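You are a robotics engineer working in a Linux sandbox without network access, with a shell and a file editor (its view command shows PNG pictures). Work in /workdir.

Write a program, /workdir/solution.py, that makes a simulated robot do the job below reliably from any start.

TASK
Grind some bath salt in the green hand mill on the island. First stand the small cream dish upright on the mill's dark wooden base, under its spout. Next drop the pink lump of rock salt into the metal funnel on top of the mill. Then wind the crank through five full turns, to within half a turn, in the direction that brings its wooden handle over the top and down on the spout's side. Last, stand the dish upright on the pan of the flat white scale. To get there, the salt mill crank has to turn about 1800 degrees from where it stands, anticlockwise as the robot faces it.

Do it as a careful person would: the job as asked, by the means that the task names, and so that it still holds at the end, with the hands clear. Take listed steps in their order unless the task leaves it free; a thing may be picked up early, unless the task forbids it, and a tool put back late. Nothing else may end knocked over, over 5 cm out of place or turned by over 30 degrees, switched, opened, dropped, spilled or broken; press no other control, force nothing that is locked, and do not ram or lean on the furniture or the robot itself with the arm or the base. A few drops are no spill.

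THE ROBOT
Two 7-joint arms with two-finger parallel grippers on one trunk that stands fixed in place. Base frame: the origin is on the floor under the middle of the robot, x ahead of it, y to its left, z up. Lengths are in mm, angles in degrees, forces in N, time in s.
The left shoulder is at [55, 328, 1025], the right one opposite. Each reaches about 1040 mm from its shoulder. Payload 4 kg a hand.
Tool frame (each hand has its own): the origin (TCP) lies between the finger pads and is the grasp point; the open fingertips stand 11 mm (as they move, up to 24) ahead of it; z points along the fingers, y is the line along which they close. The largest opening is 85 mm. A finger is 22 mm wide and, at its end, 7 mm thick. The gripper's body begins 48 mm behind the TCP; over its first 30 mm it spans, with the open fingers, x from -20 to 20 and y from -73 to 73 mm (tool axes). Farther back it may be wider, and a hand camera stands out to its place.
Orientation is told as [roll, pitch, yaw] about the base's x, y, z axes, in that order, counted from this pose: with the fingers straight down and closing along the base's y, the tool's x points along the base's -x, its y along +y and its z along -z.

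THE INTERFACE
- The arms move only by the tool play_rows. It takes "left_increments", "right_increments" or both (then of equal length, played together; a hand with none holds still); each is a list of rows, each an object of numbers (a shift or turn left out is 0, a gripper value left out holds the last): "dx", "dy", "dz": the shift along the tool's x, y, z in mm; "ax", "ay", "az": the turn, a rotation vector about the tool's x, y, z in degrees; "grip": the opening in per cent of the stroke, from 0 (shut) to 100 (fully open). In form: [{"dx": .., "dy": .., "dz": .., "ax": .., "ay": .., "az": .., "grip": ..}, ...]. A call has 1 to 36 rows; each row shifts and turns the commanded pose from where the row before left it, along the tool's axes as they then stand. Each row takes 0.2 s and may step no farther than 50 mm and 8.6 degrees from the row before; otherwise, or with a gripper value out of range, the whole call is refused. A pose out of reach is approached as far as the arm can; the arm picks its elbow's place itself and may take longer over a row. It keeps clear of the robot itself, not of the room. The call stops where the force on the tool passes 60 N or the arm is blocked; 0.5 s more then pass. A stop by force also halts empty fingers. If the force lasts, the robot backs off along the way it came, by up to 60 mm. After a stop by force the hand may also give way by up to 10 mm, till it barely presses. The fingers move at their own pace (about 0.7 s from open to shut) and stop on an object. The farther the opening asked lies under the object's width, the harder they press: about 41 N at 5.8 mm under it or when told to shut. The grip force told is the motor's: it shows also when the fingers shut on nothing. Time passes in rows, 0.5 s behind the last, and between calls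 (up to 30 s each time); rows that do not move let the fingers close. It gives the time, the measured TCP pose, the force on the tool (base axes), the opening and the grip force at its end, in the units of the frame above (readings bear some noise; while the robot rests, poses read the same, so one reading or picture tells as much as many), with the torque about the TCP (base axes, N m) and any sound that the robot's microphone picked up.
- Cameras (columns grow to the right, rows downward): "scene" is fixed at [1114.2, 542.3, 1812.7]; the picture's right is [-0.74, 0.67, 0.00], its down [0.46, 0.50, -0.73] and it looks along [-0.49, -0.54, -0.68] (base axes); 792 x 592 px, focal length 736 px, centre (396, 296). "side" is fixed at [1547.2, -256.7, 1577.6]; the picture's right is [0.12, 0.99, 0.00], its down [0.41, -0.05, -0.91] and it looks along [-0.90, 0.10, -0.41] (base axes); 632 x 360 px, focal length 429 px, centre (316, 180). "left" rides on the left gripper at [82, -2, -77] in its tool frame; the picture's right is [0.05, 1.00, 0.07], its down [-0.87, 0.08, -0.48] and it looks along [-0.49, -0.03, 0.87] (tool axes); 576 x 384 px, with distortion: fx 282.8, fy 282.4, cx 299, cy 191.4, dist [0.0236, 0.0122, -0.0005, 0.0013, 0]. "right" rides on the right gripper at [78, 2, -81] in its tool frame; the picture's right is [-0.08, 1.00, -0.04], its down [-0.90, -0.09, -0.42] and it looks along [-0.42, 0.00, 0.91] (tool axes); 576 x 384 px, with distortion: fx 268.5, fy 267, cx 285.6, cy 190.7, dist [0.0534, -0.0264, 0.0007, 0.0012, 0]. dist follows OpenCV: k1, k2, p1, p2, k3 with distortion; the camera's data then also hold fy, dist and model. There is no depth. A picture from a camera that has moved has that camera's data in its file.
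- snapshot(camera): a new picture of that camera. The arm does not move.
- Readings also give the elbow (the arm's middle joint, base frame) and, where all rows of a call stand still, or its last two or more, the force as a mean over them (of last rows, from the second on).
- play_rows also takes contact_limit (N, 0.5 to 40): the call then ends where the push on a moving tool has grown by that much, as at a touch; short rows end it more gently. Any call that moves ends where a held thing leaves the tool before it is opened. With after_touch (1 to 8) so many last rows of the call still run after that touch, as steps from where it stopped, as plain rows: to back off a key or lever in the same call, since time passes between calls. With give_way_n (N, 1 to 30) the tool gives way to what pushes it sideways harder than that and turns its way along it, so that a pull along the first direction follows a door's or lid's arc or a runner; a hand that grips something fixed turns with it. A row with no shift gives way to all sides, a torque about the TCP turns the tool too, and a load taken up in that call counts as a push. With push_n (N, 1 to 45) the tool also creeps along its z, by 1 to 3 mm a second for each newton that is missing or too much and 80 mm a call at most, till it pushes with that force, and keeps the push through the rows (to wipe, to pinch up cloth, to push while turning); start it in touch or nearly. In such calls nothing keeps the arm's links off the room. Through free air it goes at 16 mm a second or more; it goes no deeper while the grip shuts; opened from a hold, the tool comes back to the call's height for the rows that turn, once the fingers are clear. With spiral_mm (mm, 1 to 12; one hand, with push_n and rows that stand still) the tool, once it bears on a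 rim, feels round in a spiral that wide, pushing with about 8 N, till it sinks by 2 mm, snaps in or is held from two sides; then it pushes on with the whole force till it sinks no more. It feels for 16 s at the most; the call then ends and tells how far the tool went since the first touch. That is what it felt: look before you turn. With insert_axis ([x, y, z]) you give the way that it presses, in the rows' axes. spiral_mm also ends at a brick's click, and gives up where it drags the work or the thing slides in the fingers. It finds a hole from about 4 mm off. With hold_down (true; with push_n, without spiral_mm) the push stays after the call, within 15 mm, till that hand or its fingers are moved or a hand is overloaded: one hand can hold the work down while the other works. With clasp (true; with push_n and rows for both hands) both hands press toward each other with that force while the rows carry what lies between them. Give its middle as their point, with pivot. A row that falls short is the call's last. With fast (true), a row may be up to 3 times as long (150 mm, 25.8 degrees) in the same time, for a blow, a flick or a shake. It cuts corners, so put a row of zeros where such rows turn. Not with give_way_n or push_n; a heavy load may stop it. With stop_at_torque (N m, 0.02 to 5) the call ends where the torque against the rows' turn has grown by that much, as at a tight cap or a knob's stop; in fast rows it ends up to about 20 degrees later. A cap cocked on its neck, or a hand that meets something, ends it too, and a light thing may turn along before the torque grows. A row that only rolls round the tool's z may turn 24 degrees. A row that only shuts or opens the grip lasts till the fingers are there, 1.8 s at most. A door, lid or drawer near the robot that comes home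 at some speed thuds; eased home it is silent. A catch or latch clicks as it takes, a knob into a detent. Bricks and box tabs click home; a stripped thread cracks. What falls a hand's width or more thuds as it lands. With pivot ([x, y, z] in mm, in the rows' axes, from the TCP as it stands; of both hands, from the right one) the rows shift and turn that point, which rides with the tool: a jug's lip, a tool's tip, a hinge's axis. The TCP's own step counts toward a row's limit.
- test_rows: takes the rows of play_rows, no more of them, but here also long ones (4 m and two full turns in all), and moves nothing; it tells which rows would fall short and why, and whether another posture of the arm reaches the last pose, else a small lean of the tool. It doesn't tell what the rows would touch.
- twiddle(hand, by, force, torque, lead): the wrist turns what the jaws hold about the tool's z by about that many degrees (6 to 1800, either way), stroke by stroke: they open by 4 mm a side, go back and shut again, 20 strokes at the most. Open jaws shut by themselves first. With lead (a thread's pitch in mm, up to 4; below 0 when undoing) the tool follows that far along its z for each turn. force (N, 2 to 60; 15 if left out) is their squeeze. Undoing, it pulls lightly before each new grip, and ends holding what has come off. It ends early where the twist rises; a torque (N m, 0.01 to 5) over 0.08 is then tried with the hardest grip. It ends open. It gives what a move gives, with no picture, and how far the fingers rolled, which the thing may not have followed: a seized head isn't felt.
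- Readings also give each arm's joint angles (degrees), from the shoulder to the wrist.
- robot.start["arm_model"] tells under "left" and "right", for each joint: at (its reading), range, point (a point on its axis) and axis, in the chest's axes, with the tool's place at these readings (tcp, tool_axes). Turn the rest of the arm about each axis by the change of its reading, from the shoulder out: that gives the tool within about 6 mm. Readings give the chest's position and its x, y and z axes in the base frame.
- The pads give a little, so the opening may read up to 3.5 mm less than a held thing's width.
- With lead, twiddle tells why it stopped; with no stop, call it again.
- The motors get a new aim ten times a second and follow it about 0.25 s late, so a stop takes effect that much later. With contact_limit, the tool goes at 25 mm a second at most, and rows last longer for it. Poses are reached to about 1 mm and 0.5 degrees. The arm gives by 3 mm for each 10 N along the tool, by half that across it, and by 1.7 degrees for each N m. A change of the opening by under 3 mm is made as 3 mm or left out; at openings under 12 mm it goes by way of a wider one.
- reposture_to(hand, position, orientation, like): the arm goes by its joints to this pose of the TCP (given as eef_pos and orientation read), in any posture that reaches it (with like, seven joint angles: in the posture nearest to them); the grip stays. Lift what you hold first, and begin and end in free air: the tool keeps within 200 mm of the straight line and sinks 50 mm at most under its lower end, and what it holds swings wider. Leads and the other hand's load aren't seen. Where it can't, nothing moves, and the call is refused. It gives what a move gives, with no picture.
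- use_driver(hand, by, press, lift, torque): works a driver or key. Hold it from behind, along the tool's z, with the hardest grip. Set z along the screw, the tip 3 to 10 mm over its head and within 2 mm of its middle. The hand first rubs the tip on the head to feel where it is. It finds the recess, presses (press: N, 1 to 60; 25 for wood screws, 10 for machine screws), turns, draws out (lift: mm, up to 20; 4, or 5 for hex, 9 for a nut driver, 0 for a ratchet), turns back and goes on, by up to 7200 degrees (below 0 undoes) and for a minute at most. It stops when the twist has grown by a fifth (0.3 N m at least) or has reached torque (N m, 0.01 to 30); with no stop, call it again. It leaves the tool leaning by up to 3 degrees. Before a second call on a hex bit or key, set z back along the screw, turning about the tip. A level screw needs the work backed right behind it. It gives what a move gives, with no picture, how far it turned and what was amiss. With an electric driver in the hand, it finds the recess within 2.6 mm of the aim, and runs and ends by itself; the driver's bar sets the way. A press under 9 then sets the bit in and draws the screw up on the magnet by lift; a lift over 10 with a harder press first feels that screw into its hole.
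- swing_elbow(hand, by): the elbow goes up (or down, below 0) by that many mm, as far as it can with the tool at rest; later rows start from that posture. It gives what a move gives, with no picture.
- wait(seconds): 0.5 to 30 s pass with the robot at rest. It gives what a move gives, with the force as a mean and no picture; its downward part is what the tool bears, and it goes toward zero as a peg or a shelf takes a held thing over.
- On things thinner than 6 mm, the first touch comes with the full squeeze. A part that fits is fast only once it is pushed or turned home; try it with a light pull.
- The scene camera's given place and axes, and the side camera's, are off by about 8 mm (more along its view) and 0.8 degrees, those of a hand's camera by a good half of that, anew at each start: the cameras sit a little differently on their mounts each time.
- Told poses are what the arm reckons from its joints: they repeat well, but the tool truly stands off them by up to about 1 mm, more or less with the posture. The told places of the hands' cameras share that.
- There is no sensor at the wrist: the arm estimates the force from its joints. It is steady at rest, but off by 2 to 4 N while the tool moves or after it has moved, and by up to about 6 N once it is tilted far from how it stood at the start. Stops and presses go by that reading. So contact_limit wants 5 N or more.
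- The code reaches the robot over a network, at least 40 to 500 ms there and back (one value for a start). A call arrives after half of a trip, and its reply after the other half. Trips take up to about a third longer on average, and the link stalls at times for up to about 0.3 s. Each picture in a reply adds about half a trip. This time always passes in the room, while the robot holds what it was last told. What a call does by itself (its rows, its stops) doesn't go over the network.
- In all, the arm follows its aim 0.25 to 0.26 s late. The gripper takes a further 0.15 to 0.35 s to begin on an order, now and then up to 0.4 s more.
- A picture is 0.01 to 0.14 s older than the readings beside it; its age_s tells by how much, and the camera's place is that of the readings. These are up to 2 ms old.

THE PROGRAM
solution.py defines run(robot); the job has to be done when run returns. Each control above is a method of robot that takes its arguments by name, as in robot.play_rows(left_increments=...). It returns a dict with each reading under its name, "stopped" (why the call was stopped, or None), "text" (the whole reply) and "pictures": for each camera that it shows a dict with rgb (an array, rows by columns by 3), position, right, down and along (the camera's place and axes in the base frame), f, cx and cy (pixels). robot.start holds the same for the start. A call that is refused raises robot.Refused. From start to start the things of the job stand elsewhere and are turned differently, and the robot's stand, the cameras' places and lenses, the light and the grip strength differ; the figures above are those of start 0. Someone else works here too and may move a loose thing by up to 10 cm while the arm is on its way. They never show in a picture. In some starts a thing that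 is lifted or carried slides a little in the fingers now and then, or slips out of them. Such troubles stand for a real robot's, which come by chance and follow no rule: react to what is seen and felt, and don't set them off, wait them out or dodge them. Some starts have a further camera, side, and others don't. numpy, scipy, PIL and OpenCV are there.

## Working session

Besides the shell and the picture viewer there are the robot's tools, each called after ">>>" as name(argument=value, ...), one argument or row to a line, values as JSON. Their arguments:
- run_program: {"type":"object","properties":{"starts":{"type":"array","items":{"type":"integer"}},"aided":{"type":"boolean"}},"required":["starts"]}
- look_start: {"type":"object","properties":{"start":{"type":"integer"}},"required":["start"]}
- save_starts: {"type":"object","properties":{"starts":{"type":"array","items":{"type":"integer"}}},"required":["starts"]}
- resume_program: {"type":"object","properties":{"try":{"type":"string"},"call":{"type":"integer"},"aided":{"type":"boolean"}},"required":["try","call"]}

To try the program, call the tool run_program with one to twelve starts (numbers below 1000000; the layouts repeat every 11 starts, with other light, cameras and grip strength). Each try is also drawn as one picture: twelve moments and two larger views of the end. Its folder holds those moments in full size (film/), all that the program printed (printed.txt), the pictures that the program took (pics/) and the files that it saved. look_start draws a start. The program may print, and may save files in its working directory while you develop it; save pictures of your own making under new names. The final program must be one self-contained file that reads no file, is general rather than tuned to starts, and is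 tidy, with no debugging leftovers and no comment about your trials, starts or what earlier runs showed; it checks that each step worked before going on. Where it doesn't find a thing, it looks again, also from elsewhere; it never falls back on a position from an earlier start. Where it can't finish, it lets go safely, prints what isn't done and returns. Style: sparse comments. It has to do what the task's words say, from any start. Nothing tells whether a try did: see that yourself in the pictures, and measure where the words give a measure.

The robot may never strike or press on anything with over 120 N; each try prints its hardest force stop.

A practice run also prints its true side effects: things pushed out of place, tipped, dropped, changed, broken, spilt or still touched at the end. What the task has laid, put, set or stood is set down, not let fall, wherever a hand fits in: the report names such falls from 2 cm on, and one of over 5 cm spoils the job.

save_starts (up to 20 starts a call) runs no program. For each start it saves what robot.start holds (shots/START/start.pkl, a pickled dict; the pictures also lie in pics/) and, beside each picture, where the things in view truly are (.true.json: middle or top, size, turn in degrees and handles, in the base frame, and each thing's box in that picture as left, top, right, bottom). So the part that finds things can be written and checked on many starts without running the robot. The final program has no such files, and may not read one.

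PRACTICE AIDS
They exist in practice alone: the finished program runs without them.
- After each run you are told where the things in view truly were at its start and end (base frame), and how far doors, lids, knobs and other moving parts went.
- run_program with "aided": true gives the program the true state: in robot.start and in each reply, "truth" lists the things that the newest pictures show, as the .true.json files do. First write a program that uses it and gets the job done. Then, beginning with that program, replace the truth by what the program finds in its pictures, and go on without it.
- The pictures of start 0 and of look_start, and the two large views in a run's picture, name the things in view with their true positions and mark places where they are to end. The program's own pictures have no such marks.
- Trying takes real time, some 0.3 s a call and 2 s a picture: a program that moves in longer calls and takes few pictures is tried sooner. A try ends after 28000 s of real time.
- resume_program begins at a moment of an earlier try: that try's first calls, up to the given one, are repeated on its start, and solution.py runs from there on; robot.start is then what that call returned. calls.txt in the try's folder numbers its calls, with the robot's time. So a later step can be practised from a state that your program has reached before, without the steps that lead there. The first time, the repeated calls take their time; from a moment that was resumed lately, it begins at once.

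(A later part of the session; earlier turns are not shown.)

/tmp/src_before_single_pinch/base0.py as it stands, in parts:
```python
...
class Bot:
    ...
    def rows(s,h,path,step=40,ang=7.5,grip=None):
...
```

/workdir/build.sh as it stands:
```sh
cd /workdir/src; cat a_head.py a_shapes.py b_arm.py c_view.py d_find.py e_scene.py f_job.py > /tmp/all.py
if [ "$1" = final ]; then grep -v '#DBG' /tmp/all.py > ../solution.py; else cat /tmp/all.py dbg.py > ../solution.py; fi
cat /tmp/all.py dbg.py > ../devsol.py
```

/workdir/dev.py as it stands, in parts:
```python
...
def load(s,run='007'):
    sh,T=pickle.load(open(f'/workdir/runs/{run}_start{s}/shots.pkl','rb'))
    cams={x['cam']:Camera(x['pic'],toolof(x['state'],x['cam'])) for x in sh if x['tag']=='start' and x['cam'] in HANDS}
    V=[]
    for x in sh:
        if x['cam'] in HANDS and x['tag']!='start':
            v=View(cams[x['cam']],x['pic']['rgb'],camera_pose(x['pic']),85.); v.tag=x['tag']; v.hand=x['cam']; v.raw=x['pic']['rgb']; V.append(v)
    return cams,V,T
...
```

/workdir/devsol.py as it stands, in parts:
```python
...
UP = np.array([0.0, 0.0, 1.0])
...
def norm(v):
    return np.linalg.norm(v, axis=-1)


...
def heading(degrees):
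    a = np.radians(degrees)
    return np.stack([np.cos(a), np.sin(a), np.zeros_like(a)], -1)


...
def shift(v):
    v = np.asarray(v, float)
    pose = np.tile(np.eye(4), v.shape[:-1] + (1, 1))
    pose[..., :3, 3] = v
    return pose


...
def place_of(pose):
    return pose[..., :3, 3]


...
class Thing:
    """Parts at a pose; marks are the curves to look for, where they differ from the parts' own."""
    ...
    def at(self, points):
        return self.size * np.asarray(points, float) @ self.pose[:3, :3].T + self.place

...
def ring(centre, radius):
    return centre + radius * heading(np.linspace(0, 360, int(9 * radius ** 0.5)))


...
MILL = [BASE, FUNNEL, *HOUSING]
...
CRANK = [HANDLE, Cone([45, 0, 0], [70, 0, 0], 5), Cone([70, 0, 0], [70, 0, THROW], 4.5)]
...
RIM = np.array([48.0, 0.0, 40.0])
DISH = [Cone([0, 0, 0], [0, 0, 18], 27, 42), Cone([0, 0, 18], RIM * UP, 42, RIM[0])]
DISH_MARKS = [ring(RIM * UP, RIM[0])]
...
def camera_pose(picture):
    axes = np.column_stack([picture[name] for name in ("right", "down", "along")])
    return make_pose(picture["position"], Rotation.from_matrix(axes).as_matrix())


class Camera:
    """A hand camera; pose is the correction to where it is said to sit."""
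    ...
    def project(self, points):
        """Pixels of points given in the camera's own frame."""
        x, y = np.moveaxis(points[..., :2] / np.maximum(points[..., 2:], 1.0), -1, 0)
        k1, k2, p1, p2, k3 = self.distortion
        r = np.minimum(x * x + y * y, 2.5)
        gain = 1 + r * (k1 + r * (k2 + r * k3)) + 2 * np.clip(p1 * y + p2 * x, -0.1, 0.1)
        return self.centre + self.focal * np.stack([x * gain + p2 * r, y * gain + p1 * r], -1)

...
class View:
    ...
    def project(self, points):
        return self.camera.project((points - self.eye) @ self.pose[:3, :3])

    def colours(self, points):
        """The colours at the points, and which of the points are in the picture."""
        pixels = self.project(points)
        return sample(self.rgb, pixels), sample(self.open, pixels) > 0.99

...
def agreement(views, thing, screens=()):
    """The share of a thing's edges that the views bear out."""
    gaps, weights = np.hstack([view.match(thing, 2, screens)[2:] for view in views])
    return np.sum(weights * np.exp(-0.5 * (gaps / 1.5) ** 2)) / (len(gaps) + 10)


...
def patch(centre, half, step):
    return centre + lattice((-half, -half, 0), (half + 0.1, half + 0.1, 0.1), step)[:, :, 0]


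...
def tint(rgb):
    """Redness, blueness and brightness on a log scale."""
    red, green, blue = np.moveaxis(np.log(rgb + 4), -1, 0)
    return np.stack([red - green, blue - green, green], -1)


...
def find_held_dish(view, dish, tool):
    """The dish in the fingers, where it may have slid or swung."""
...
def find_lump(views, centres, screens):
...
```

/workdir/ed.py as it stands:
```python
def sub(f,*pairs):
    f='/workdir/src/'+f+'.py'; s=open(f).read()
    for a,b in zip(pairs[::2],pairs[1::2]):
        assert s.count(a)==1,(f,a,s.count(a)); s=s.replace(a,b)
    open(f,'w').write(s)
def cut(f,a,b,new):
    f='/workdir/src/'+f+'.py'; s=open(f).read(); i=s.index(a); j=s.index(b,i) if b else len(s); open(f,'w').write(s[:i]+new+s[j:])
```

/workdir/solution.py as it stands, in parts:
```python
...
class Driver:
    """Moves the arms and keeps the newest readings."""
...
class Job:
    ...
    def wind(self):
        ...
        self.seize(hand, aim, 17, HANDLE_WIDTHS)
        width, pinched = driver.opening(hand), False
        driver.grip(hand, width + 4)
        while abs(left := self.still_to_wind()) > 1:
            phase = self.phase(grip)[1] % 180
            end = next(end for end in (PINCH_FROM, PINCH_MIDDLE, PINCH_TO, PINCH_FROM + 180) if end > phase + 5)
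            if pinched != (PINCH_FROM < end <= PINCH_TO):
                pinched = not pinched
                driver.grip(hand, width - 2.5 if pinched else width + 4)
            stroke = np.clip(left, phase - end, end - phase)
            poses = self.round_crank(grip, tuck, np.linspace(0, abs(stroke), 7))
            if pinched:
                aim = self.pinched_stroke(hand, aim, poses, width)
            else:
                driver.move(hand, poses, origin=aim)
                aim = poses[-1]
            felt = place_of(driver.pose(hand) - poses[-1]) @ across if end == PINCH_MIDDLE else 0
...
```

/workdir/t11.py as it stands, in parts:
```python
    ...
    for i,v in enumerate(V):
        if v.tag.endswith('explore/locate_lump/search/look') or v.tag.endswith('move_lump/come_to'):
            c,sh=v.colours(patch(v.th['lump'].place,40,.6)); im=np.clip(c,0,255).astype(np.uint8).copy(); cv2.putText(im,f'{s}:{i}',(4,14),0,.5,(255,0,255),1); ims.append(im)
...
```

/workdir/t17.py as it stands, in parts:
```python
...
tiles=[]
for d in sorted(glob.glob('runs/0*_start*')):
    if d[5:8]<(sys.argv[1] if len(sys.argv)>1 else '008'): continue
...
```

```bash
cd /workdir && export OMP_NUM_THREADS=1 OPENBLAS_NUM_THREADS=1; cat > t18.py <<'E'
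"""held dish overlays: t18.py FOLDER:k ... (k-th held picture)"""
import sys,pickle,glob
import devsol as S
from devsol import *
tiles=[]
for a in sys.argv[1:]:
    s,k=a.split(':'); d=sorted(glob.glob(f'runs/*_start{s}/shots.pkl'))[-1]; sh,cal=pickle.load(open(d,'rb'))
    I=[i for i,x in enumerate(sh) if 'held_dish' in x['tag']]; i=I[int(k)]; x=sh[i]
    c=Camera(x['pic'],x['tool']); c.pose=cal[x['cam']]; v=View(c,x['pic']['rgb'],camera_pose(x['pic']),x['opening'])
    p,sz=x['things']['dish']
    if int(k)%2==0: p=shift(22*UP)@p
    e=Thing(DISH,p,DISH_MARKS,sz); h=find_held_dish(v,e,x['tool']); print(a,'expected agreement',round(agreement([v],e),2))
    im=cv2.resize(x['pic']['rgb'],None,fx=1.5,fy=1.5)
    for t,col in ((e,(255,0,0)),(h,(0,0,255))):
        if t:
            for q in v.project(t.at(ring(RIM*UP,48)))[::2]: cv2.circle(im,tuple(np.round((q+.5)*1.5-.5).astype(int)),1,col,-1)
    tiles.append(im[96:,110:760])
while len(tiles)%2: tiles.append(0*tiles[0])
cv2.imwrite('v/a.png',np.vstack([np.hstack(tiles[i:i+2]) for i in range(0,len(tiles),2)])[...,::-1])
E
python3 t18.py 41:3 54:3 53:3 44:3
```

```text
[0] held 0.48 [ 8.   3.8 -3.4] tilt 13.5
41:3 expected agreement 0.18
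[0] held 0.54 [ 2.6 -2.8 -2.5] tilt 8.4
54:3 expected agreement 0.38
[0] held 0.31 [-0.2 -0.2 -1.3] tilt 5.6
53:3 expected agreement 0.21
[0] held 0.27 [ 0.7  0.4 -0.1] tilt 2.0
44:3 expected agreement 0.27
```

View /workdir/v/a.png

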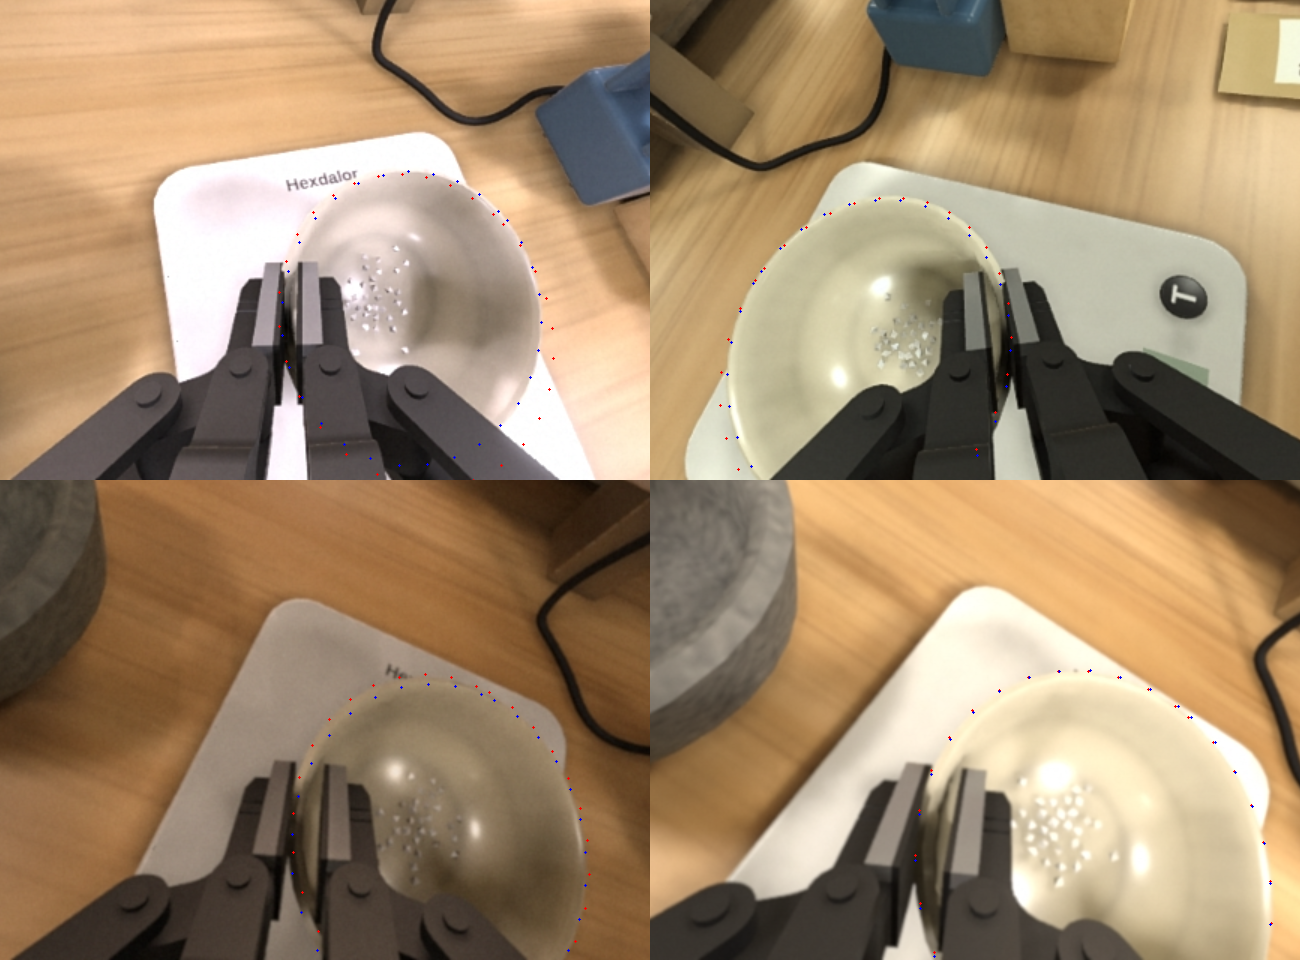

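```bash
cd /workdir && python3 - <<'E'
from ed import *
sub('f_job','width - 2.5 if pinched','width - 3.5 if pinched')
E
cat > src/x3.py <<'E'

# practice only: lets things go on the way, to exercise the recovery
_run=run
def run(robot):
    import sys
    rng=np.random.default_rng(int(robot.start['pictures']['left']['f']*1000))
    todo={('dish_under_spout','lift'),('dish_under_spout','carry'),('lump_in_funnel','lift'),('lump_in_funnel','carry'),('dish_on_scale','lift')}
    play=Driver.play
    def faulty(self,hand,rows,**o):
        f=sys._getframe(1); names=set()
        while f: names.add(f.f_code.co_name); f=f.f_back
        hit=[t for t in todo if set(t)<=names]
        if not hit: return play(self,hand,rows,**o)
        todo.discard(hit[0]); lump='lump' in hit[0][0]
        k=len(rows) if hit[0][1]=='lift' else max(1,int(len(rows)*rng.uniform(.1,.7)))
        play(self,hand,rows[:k],**o)
        play(self,hand,[{'grip':45 if lump else 30},{},{},{}]); play(self,hand,[{'dz':-20},{'dz':-10},{'grip':11.8 if lump else 0},{},{},{},{}])
        print('Trouble INJECTED',hit[0],self.state[hand+'_eef_pos'])
        self.state=dict(self.state,stopped='left the tool')
    Driver.play=faulty
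    try: _run(robot)
    finally: Driver.play=play
E
sh build.sh; cat src/x3.py >> solution.py
```

```text
(no output)
```

>>> run_program(
  starts=[0,1,2,7,8,9],
  aided=true,
)

```text
start 0: the program ran to its end; ended at 457 s after 210 calls; force stops 0; side effects: salt dish broken; salt dish was dropped, not set down; salt dish was let fall 6094 cm into its place; picture: runs/018_start0/film.png
truly, at the start (base frame, mm): salt dish middle [604.0, -116.0, 917.0], turned 88.0 degrees; stand under the mill's chute top [638.0, 258.0, 912.0], turned -167.0 degrees; rock salt lump middle [744.0, -172.0, 906.0], turned 101.0 degrees; salt mill middle [648.0, 216.0, 1024.0], turned -167.0 degrees; salt mill crank middle [560.0, 155.0, 1123.0], turned to 0.0 degrees (shut 0.0, open 360.0); herb scale pan top [814.0, -489.0, 914.0], turned -85.0 degrees; granite pestle middle [640.0, -327.0, 914.0], turned 93.0 degrees
truly, at the end (base frame, mm): salt dish middle [-26163.0, 150408.0, -59994.0], turned 108.0 degrees; stand under the mill's chute top [638.0, 258.0, 912.0], turned -167.0 degrees; rock salt lump middle [744.0, -172.0, 906.0], turned 101.0 degrees; salt mill middle [648.0, 216.0, 1024.0], turned -167.0 degrees; salt mill crank middle [560.0, 155.0, 1123.0], turned to 0.0 degrees (shut 0.0, open 360.0); herb scale pan top [814.0, -489.0, 914.0], turned -85.0 degrees
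truly, parts that move: salt mill crank turns from 0 (shut) to 360 (open) degrees: 0 at the start, 0 to 0 on the way, 0 at the end; herb scale tare button slides from 0 (shut) to 2 (open) mm: -0 at the start, -0 to -0 on the way, -0 at the end; sachets drawer slides from 0 (shut) to 274 (open) mm: 0 at the start, 0 to 0 on the way, 0 at the end; salt drawer slides from 0 (shut) to 274 (open) mm: 0 at the start, 0 to 0 on the way, 0 at the end

start 1: the program ran to its end; ended at 654 s after 343 calls; force stops 0; side effects: none; picture: runs/018_start1/film.png
truly, at the start (base frame, mm): salt dish middle [522.0, 144.0, 923.0], turned -163.0 degrees; stand under the mill's chute top [697.0, 527.0, 918.0], turned -101.0 degrees; rock salt lump middle [528.0, 238.0, 912.0], turned 41.0 degrees; salt mill middle [739.0, 519.0, 1031.0], turned -101.0 degrees; salt mill crank middle [759.0, 414.0, 1130.0], turned to 0.0 degrees (shut 0.0, open 360.0); herb scale pan top [737.0, -226.0, 920.0], turned -84.0 degrees; open tea sachet middle [603.0, -450.0, 908.0]; herb scale tare button middle [639.0, -291.0, 921.0], slid to -0.0 (shut 0.0, open 2.0); open bath salt sachet middle [611.0, -530.0, 908.0]; granite pestle middle [560.0, -67.0, 920.0], turned 94.0 degrees; herb scale middle [719.0, -228.0, 911.0], turned -84.0 degrees; open foot soak sachet middle [619.0, -609.0, 908.0]; resin tear middle [733.0, 240.0, 915.0], turned 122.0 degrees; resin tear middle [736.0, 193.0, 915.0], turned 117.0 degrees
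truly, at the end (base frame, mm): salt dish middle [734.0, -226.0, 941.0], turned -145.0 degrees; stand under the mill's chute top [695.0, 529.0, 918.0], turned -103.0 degrees; rock salt lump middle [-31856.0, 38341.0, -99998.0], turned 79.0 degrees; salt mill middle [737.0, 519.0, 1031.0], turned -103.0 degrees; salt mill crank middle [751.0, 415.0, 1130.0], turned to 1802.6 degrees (shut 0.0, open 360.0); herb scale pan top [737.0, -226.0, 920.0], turned -84.0 degrees
truly, parts that move: salt mill crank turns from 0 (shut) to 360 (open) degrees: 0 at the start, -0.4 to 1802.6 on the way, 1802.6 at the end; herb scale tare button slides from 0 (shut) to 2 (open) mm: -0 at the start, -0 to -0 on the way, -0 at the end; sealer arm turns from 0 (shut) to 20 (open) degrees: -0 at the start, -0 to -0 on the way, -0 at the end; sachets drawer slides from 0 (shut) to 274 (open) mm: 0 at the start, 0 to 0 on the way, 0 at the end; salt drawer slides from 0 (shut) to 274 (open) mm: 0 at the start, 0 to 0 on the way, 0 at the end

start 2: the program ran to its end; ended at 255 s after 135 calls; force stops 0; side effects: none; picture: runs/018_start2/film.png
truly, at the start (base frame, mm): salt dish middle [543.0, -305.0, 912.0], turned 116.0 degrees; stand under the mill's chute top [687.0, -93.0, 907.0], turned -145.0 degrees; rock salt lump middle [463.0, -487.0, 901.0], turned -137.0 degrees; salt mill middle [711.0, -128.0, 1020.0], turned -145.0 degrees; salt mill crank middle [653.0, -217.0, 1119.0], turned to 0.0 degrees (shut 0.0, open 360.0); herb scale pan top [231.0, -739.0, 909.0], turned -139.0 degrees; granite pestle middle [258.0, -503.0, 909.0], turned 39.0 degrees; resin tear middle [569.0, -449.0, 904.0], turned 95.0 degrees; resin tear middle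 [550.0, -493.0, 904.0], turned 90.0 degrees; resin tear middle [530.0, -536.0, 904.0], turned 121.0 degrees; lump tray middle [572.0, -503.0, 900.0], turned -115.0 degrees; granite mortar middle [404.0, -618.0, 927.0], turned 41.0 degrees
truly, at the end (base frame, mm): salt dish middle [687.0, -92.0, 928.0], turned 106.0 degrees; stand under the mill's chute top [687.0, -93.0, 907.0], turned -145.0 degrees; rock salt lump middle [481.0, -510.0, 900.0], turned -140.0 degrees; salt mill middle [711.0, -128.0, 1020.0], turned -145.0 degrees; salt mill crank middle [653.0, -217.0, 1119.0], turned to 0.0 degrees (shut 0.0, open 360.0); herb scale pan top [231.0, -739.0, 909.0], turned -139.0 degrees; granite mortar middle [404.0, -618.0, 927.0], turned 41.0 degrees; granite pestle middle [258.0, -503.0, 909.0], turned 39.0 degrees
truly, parts that move: salt mill crank turns from 0 (shut) to 360 (open) degrees: 0 at the start, 0 to 0 on the way, 0 at the end; herb scale tare button slides from 0 (shut) to 2 (open) mm: -0 at the start, -0 to -0 on the way, -0 at the end; sachets drawer slides from 0 (shut) to 274 (open) mm: 0 at the start, 0 to 0 on the way, 0 at the end; salt drawer slides from 0 (shut) to 274 (open) mm: 0 at the start, 0 to 0 on the way, 0 at the end; labels drawer slides from 0 (shut) to 274 (open) mm: -0 at the start, -0 to -0 on the way, -0 at the end

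start 7: the program ran to its end; ended at 366 s after 179 calls; force stops 0; side effects: none; picture: runs/018_start7/film.png
truly, at the start (base frame, mm): salt dish middle [542.0, -51.0, 912.0], turned 83.0 degrees; stand under the mill's chute top [561.0, 313.0, 908.0], turned -74.0 degrees; rock salt lump middle [672.0, 134.0, 902.0], turned -61.0 degrees; salt mill middle [602.0, 325.0, 1020.0], turned -74.0 degrees; salt mill crank middle [668.0, 241.0, 1119.0], turned to -0.0 degrees (shut 0.0, open 360.0); herb scale pan top [653.0, -410.0, 910.0], turned -97.0 degrees; granite pestle middle [515.0, -216.0, 910.0], turned 81.0 degrees; herb scale tare button middle [543.0, -452.0, 911.0], slid to -0.0 (shut 0.0, open 2.0); herb scale middle [635.0, -408.0, 901.0], turned -97.0 degrees; open tea sachet middle [474.0, -600.0, 897.0]; granite mortar middle [700.0, -204.0, 928.0], turned 83.0 degrees; open bath salt sachet middle [464.0, -679.0, 897.0]
truly, at the end (base frame, mm): salt dish middle [560.0, 314.0, 928.0], turned 93.0 degrees; stand under the mill's chute top [561.0, 313.0, 908.0], turned -74.0 degrees; rock salt lump middle [564.0, -25.0, 901.0], turned -36.0 degrees; salt mill middle [602.0, 325.0, 1020.0], turned -74.0 degrees; salt mill crank middle [668.0, 241.0, 1119.0], turned to -0.0 degrees (shut 0.0, open 360.0); herb scale pan top [653.0, -410.0, 910.0], turned -97.0 degrees; open tea sachet middle [474.0, -600.0, 897.0]
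truly, parts that move: salt mill crank turns from 0 (shut) to 360 (open) degrees: -0 at the start, -0 to -0 on the way, -0 at the end; herb scale tare button slides from 0 (shut) to 2 (open) mm: -0 at the start, -0 to -0 on the way, -0 at the end; sealer arm turns from 0 (shut) to 20 (open) degrees: -0 at the start, -0 to -0 on the way, -0 at the end; salt drawer slides from 0 (shut) to 274 (open) mm: 0 at the start, 0 to 0 on the way, 0 at the end; sachets drawer slides from 0 (shut) to 274 (open) mm: 0 at the start, 0 to 0 on the way, 0 at the end; labels drawer slides from 0 (shut) to 274 (open) mm: -0 at the start, -0 to -0 on the way, -0 at the end

start 8: the program ran to its end; ended at 766 s after 374 calls; force stops 0; side effects: none; picture: runs/018_start8/film.png
truly, at the start (base frame, mm): salt dish middle [523.0, -93.0, 917.0], turned -31.0 degrees; stand under the mill's chute top [580.0, 238.0, 912.0], turned -133.0 degrees; rock salt lump middle [508.0, 42.0, 906.0], turned 177.0 degrees; salt mill middle [612.0, 208.0, 1025.0], turned -133.0 degrees; salt mill crank middle [573.0, 109.0, 1124.0], turned to 0.0 degrees (shut 0.0, open 360.0); herb scale pan top [990.0, -316.0, 914.0], turned -45.0 degrees; shea butter block middle [706.0, 444.0, 911.0], turned -179.0 degrees; shea butter block middle [748.0, 401.0, 911.0], turned 163.0 degrees; granite pestle middle [753.0, -304.0, 914.0], turned 133.0 degrees
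truly, at the end (base frame, mm): salt dish middle [988.0, -317.0, 935.0], turned -42.0 degrees; stand under the mill's chute top [580.0, 237.0, 912.0], turned -133.0 degrees; salt mill middle [611.0, 208.0, 1025.0], turned -133.0 degrees; salt mill crank middle [574.0, 106.0, 1124.0], turned to 1797.8 degrees (shut 0.0, open 360.0); herb scale pan top [990.0, -316.0, 914.0], turned -45.0 degrees
truly, parts that move: salt mill crank turns from 0 (shut) to 360 (open) degrees: 0 at the start, -0.1 to 1797.8 on the way, 1797.8 at the end; herb scale tare button slides from 0 (shut) to 2 (open) mm: -0 at the start, -0 to -0 on the way, -0 at the end; salt drawer slides from 0 (shut) to 274 (open) mm: 0 at the start, 0 to 0 on the way, 0 at the end; sachets drawer slides from 0 (shut) to 274 (open) mm: 0 at the start, 0 to 0 on the way, 0 at the end; labels drawer slides from 0 (shut) to 274 (open) mm: -0 at the start, -0 to -0 on the way, -0 at the end

start 9: the program ran to its end; ended at 926 s after 388 calls; force stops 0; side effects: none; picture: runs/018_start9/film.png
truly, at the start (base frame, mm): salt dish middle [561.0, -20.0, 928.0], turned -90.0 degrees; stand under the mill's chute top [843.0, 5.0, 924.0], turned -173.0 degrees; rock salt lump middle [555.0, -315.0, 918.0], turned 130.0 degrees; salt mill middle [848.0, -37.0, 1036.0], turned -173.0 degrees; salt mill crank middle [754.0, -88.0, 1135.0], turned to 0.0 degrees (shut 0.0, open 360.0); herb scale pan top [732.0, -698.0, 926.0], turned -91.0 degrees; granite pestle middle [576.0, -519.0, 925.0], turned 87.0 degrees; resin tear middle [750.0, -276.0, 921.0], turned 168.0 degrees; resin tear middle [787.0, -306.0, 921.0], turned 163.0 degrees; granite mortar middle [758.0, -488.0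, 943.0], turned 89.0 degrees; lump tray middle [803.0, -288.0, 917.0], turned -42.0 degrees; resin tear middle [822.0, -338.0, 921.0], turned -166.0 degrees
truly, at the end (base frame, mm): salt dish middle [731.0, -698.0, 946.0], turned -83.0 degrees; stand under the mill's chute top [842.0, 6.0, 924.0], turned -173.0 degrees; rock salt lump middle [-27027.0, 41468.0, -99993.0], turned -41.0 degrees; salt mill middle [847.0, -37.0, 1036.0], turned -173.0 degrees; salt mill crank middle [754.0, -92.0, 1135.0], turned to 1798.0 degrees (shut 0.0, open 360.0); herb scale pan top [732.0, -698.0, 926.0], turned -91.0 degrees
truly, parts that move: salt mill crank turns from 0 (shut) to 360 (open) degrees: 0 at the start, -0.6 to 1798 on the way, 1798 at the end; herb scale tare button slides from 0 (shut) to 2 (open) mm: -0 at the start, -0 to -0 on the way, -0 at the end; sachets drawer slides from 0 (shut) to 274 (open) mm: 0 at the start, 0 to 0 on the way, 0 at the end; labels drawer slides from 0 (shut) to 274 (open) mm: -0 at the start, -0 to -0 on the way, -0 at the end; salt drawer slides from 0 (shut) to 274 (open) mm: 0 at the start, 0 to 0 on the way, 0 at the end; sealer arm turns from 0 (shut) to 20 (open) degrees: -0 at the start, -0 to -0 on the way, -0 at the end
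```

```bash
cd /workdir && for s in 0 2 7 9; do echo "== $s"; grep -E 'Trouble|Not done|Done|\] lump|\] dish' runs/018_start$s/printed.txt | sed -E 's/^\[[0-9]*\] +//; s/Trouble:? //; s/\.0([],)])/\1/g' | cut -c1-110 | tr '\n' ';' | sed 's/  */ /g; s/the [a-z]* arm stopped (left the tool).;//g' | cut -c1-1500; echo; done
```

```text
== 0
dish [76. 24. 17. 18.];dish [79. 21. 22. 13. 15.];lump [([745, -174], 131), ([644, -273], 49)];lump [([744, -173], 115), ([771, -36], 3)];dish [72. 16. 18. 14. 13.];INJECTED ('dish_under_spout', 'lift') [552.3, -94.7, 987.1];dish [77. 13. 16.];dish [73. 17. 11. 16. 12.];INJECTED ('dish_under_spout', 'carry') [378.5, 81.3, 999.6];dish [18. 13. 13. 11. 11. 12.];dish [25. 27. 25. 24. 26.];dish [31. 21. 19. 14. 18. 14.];dish [31.];dish [20. 20. 17.];dish [23. 22. 20. 16.];dish [34. 27. 27. 26. 30.];dish [27. 27. 35. 30. 27. 29.];the dish is not to be seen standing upright.;dish [13. 21. 12. 12. 12. 11.];dish [23. 23. 26. 23. 26.];dish [32. 20. 21. 17. 14. 15.];dish [17.];dish [22. 21. 21.];dish [22. 21. 19. 18. 17.];dish [34. 27. 23. 25. 30.];dish [26. 28. 35. 31. 26.];the dish is not to be seen standing upright.;dish [21. 15. 12. 12. 13. 10.];dish [30. 24. 26. 25. 19.];dish [34. 21. 18. 15. 14. 15.];dish [];dish [23. 21.];dish [23. 21. 22. 16. 16.];dish [34. 27. 25. 27. 29.];dish [26. 26. 35. 30. 25. 29.];the dish is not to be seen standing upright.;dish [14. 19. 14. 12. 12. 9.];dish [30. 25. 25. 25. 18.];dish [29. 20. 14. 17. 17. 24.];dish [31. 25.];dish [21. 19. 18.];dish [21. 20. 20. 16. 16.];dish [35. 26. 26. 29. 27.];dish [28. 27. 36. 29. 25. 27.];the dish is not to be seen standing upright.;Not done: standing the dish under the spout; dropping the lump into the funnel; winding the crank through five;

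== 2
dish [80. 32. 24. 9. 29.];dish [76. 22. 20. 22. 16.];lump [([462, -489], 123), ([300, -480], 60)];lump [([464, -487], 115), ([300, -473], 51)];dish [75. 20. 16. 16. 14. 16.];INJECTED ('dish_under_spout', 'lift') [536.4, -249.7, 981.2];dish [75. 22. 21. 22. 19.];dish [74. 19. 16. 17. 15. 17.];INJECTED ('dish_under_spout', 'carry') [576.3, -123.4, 998.3];dish [81. 23. 23.];dish [76. 19. 17. 5.];dish [65. 17. 18.];lump [([461, -488], 113), ([489, -576], 27)];INJECTED ('lump_in_funnel', 'lift') [460.6, -487.9, 976.8];lump [([481, -511], 115), ([299, -474], 57)];neither hand can take the lump to the funnel.;lump [([481, -511], 115), ([605, -600], 27)];neither hand can take the lump to the funnel.;lump [([481, -510], 115), ([543, -522], 23)];neither hand can take the lump to the funnel.;lump [([481, -511], 115), ([298, -474], 13)];neither hand can take the lump to the funnel.;lump [([480, -510], 115), ([605, -601], 23)];neither hand can take the lump to the funnel.;Not done: dropping the lump into the funnel; winding the crank through five turns; standing the dish on the sc;

== 7
dish [78. 28. 30. 19.];dish [79. 23. 17. 12.];lump [([673, 135], 119), ([504, -267], 12)];lump [([672, 135], 115), ([674, 11], 55)];dish [73. 15. 15. 11.];INJECTED ('dish_under_spout', 'lift') [485.8, -43.8, 984.6];dish [73. 17. 19. 11.];dish [74. 9. 10. 12. 9.];INJECTED ('dish_under_spout', 'carry') [495.1, 120, 996.1];dish [70. 20. 19. 18. 13. 13.];dish [74. 19. 10. 15. 15. 10.];dish [81. 18. 12. 6.];lump [([671, 136], 83), ([678, 21], 45)];the lump is no longer where it was.;lump [([672, 135], 114), ([617, 306], 63)];lump [([669, 136], 95), ([678, 20], 45)];INJECTED ('lump_in_funnel', 'lift') [668.4, 135.9, 980.2];lump [([687, 182], 114), ([617, 307], 68)];lump [([687, 179], 82), ([728, 68],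 45)];the lump is no longer where it was.;lump [([687, 180], 113), ([618, 303], 64)];lump [([687, 180], 103), ([607, 248], 4)];INJECTED ('lump_in_funnel', 'carry') [561.9, 87, 1114];lump [([562, -26], 115), ([526, 269], 16)];lump [([566, -126], 21), ([561, -25], 21)];the lump is no longer where it was.;lump [([563, -25], 115), ([460, -227], 36)];lump [([566, -131], 21), ([560, -26], 14)];the lump is no longer where it was.;Not done: dropping the lump into the funnel; winding the crank through five turns; standing the dish on the sc;

== 9
dish [81. 29. 23. 21. 21.];dish [72. 17. 20. 16. 14. 13.];lump [([554, -316], 125), ([724, -277], 77)];lump [([555, -315], 115), ([579, -521], 24)];dish [73. 16. 16. 16. 13. 12.];INJECTED ('dish_under_spout', 'lift') [529.4, 29.3, 991.6];dish [72. 18. 13. 16. 9. 11.];dish [75. 15. 13. 13. 14. 12.];INJECTED ('dish_under_spout', 'carry') [649.1, 5, 1014.2];dish [71. 20. 14. 19.];dish [75. 23. 21. 16. 18.];dish [81.];lump [([556, -316], 115), ([646, -418], 10)];INJECTED ('lump_in_funnel', 'lift') [555.3, -316.4, 997.4];lump [([597, -349], 115), ([726, -277], 64)];lump [([596, -349], 115), ([705, -306], 26)];INJECTED ('lump_in_funnel', 'carry') [621.5, -312, 1032.2];lump [([624, -193], 113), ([825, -366], 58)];lump [([624, -193], 115), ([566, -186], 9)];dish [82. 18. 17.];dish [84. 27. 20.];dish [79. 22. 20. 19. 19.];INJECTED ('dish_on_scale', 'lift') [797.4, 47.6, 1008.8];dish [84. 22. 28. 20.];dish [79. 25. 20. 21.];dish [43. 12. 16. 7.];Done.;
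```

View /workdir/runs/018_start0/film.png

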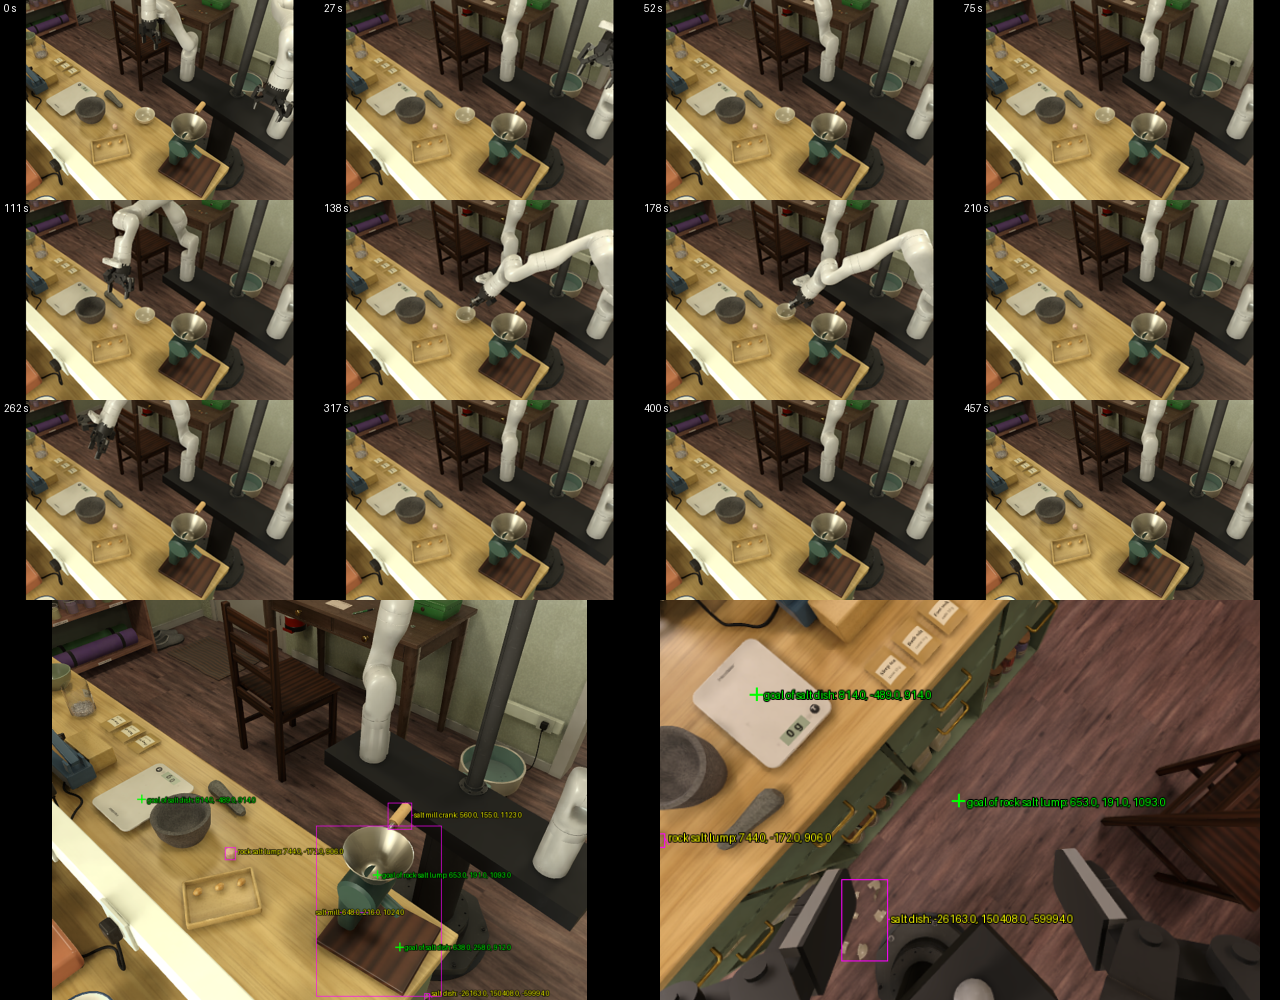

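```bash
cd /workdir && export OMP_NUM_THREADS=1 OPENBLAS_NUM_THREADS=1; sh build.sh; cat > t19.py <<'E'
"""pre-grasp lump views of all runs: score and rectified patch"""
import glob,pickle,sys,io,contextlib,re
from devsol import *
tiles=[]; out=[]
for d in sorted(glob.glob('runs/0*_start*')):
    if d[5:8]<(sys.argv[1] if len(sys.argv)>1 else '011'): continue
    try: sh,cal=pickle.load(open(d+'/shots.pkl','rb'))
    except Exception: continue
    for i,x in enumerate(sh):
        if not x['tag'].endswith('move_lump/come_to'): continue
        c=Camera(x['pic'],x['tool']); c.pose=cal[x['cam']]; view=View(c,x['pic']['rgb'],camera_pose(x['pic']),x['opening'])
        T=x['things']; sc=[Thing(P,T[n][0],None,T[n][1]) for n,P in (('mill',MILL),('crank',CRANK),('dish',DISH))]
        p=place_of(T['lump'][0]); o=io.StringIO()
        with contextlib.redirect_stdout(o): L=find_lump([view],patch(p-10*UP,130,3),sc)
        s=re.findall(r'\], (\d+)\)',o.getvalue())
        q=L.place if L else p
        out.append(f"{d[14:]}:{'/'.join(s)}"+(f"({round(norm(q-p))})" if L else '!'))
        rgb,shown=view.colours(patch(q,45,.8)); t=(rgb*(0.6+0.4*shown[...,None])).clip(0,255).astype(np.uint8); cv2.putText(t,out[-1],(1,10),0,.35,(0,255,0)); tiles.append(t)
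print(*out)
while len(tiles)%11: tiles.append(0*tiles[0])
cv2.imwrite('v/a.png',np.vstack([np.hstack(tiles[i:i+11]) for i in range(0,len(tiles),11)])[...,::-1])
E
python3 t19.py
```

```text
34:115/26(2) 35:104/3(4) 37:98/9(4) 36:87/16! 36:104/9(2) 38:114/68(2) 39:115/26(0) 40:82/31! 40:94/43(3) 45:115/32(5) 47:96/14(2) 49:113/12(1) 51:95/35(2) 41:115/25(3) 42:115/10(1) 43:115/20(3) 44:115/30(0) 46:114/41(3) 48:115/54(1) 50:115/29(1) 52:115/27(3) 53:115/44(1) 54:113/22(4) 55:115/43(1) 56:112/7(6) 1:91/32(31) 1:110/35(1) 1:110/35(2) 1:115/50(1) 2:113/27(2) 7:83/45! 7:95/45(3) 7:82/33! 7:103/22(1) 7:21/21! 7:21/14! 8:27/18! 8:102/39(4) 8:115/44(4) 8:115/10(2) 9:115/10(1) 9:115/26(1) 9:115/26(0)
```

View /workdir/v/a.png

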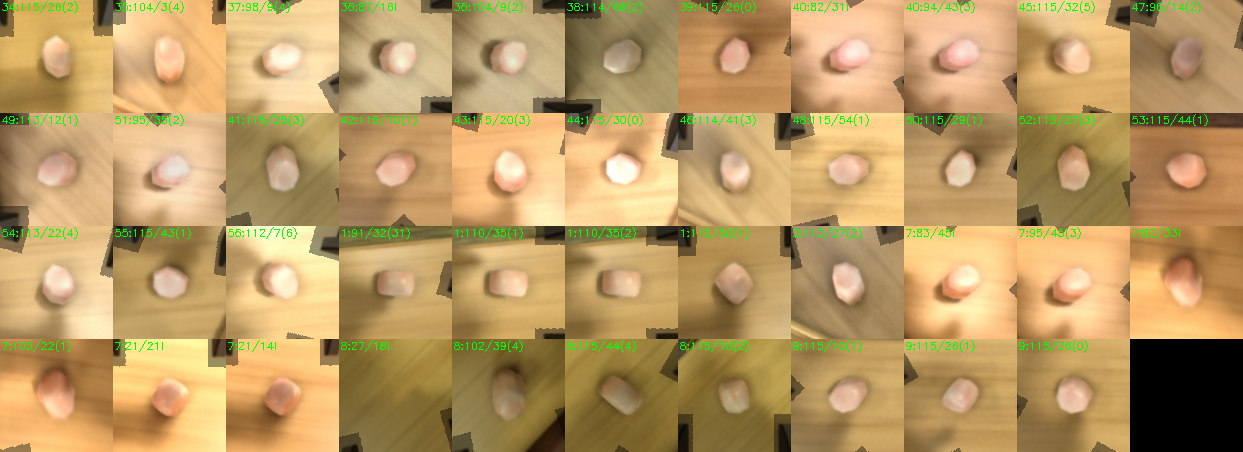

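```bash
cd /workdir && export OMP_NUM_THREADS=1 OPENBLAS_NUM_THREADS=1; cat > t20.py <<'E'
import glob,pickle,sys,io,contextlib,re
from devsol import *
def tr(view, centre):
    spokes, radii = heading(np.arange(0, 360, 15)), np.arange(4, 25, 0.5)
    for _ in range(4):
        colours, shown = view.colours(centre + spokes[:, None] * radii[:, None])
        tints = tint(colours)
        contrast = shown[:, 8:] * norm((tints[:, :-8] - tints[:, 8:]) * [1, 1, 0.3])
        edge = radii[4 + contrast.argmax(1)]
        radius = np.median(edge)
        centre = centre + 1.5 * np.mean(spokes * np.clip(edge - radius, -5, 5)[:, None], 0)
    return [np.mean((contrast.max(1) > t) & (np.abs(edge - radius) < 5))*(9<radius<17) for t in (0.03,0.04,0.05,0.06,0.08)],centre
pos=[];neg=[]
for d in sorted(glob.glob('runs/0*_start*')):
    if d[5:8]<'011': continue
    try: sh,cal=pickle.load(open(d+'/shots.pkl','rb'))
    except Exception: continue
    for i,x in enumerate(sh):
        if not x['tag'].endswith('move_lump/come_to'): continue
        c=Camera(x['pic'],x['tool']); c.pose=cal[x['cam']]; view=View(c,x['pic']['rgb'],camera_pose(x['pic']),x['opening'])
        p=place_of(x['things']['lump'][0]); s,q=tr(view,p); pos.append(s+[norm(q-p)/100])
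        if s[2]<.8 or norm(q-p)>7: print(d,np.round(100*np.array(s)),round(norm(q-p)))
        for a in range(0,360,45):
            e=p+50*heading(a); s,q=tr(view,e); neg.append(np.array(s)*(norm(q-e)<10))
print(np.sort(100*np.array(pos),0)[[2,3,4,20,-3,-1]]); print(np.sort(100*np.array(neg),0)[[-30,-10,-4,-3,-2,-1]])
E
python3 t20.py
```

```text
runs/014_start40 [75. 75. 75. 75. 75.] 2
runs/018_start1 [58. 33. 29. 25. 25.] 6
runs/018_start7 [79. 79. 79. 79. 79.] 0
runs/018_start8 [46. 12.  4.  4.  0.] 2
[[ 75.   75.   75.   75.   75.    0.3]
 [ 79.2  79.2  79.2  79.2  79.2   0.3]
 [ 83.3  83.3  83.3  83.3  83.3   0.4]
 [100.  100.  100.  100.  100.    1.5]
 [100.  100.  100.  100.  100.    5. ]
 [100.  100.  100.  100.  100.    6.5]]
[[66.7 54.2 45.8 33.3 25. ]
 [70.8 66.7 62.5 54.2 37.5]
 [79.2 79.2 66.7 62.5 54.2]
 [83.3 79.2 70.8 62.5 54.2]
 [91.7 79.2 70.8 66.7 58.3]
 [91.7 87.5 79.2 75.  70.8]]
```

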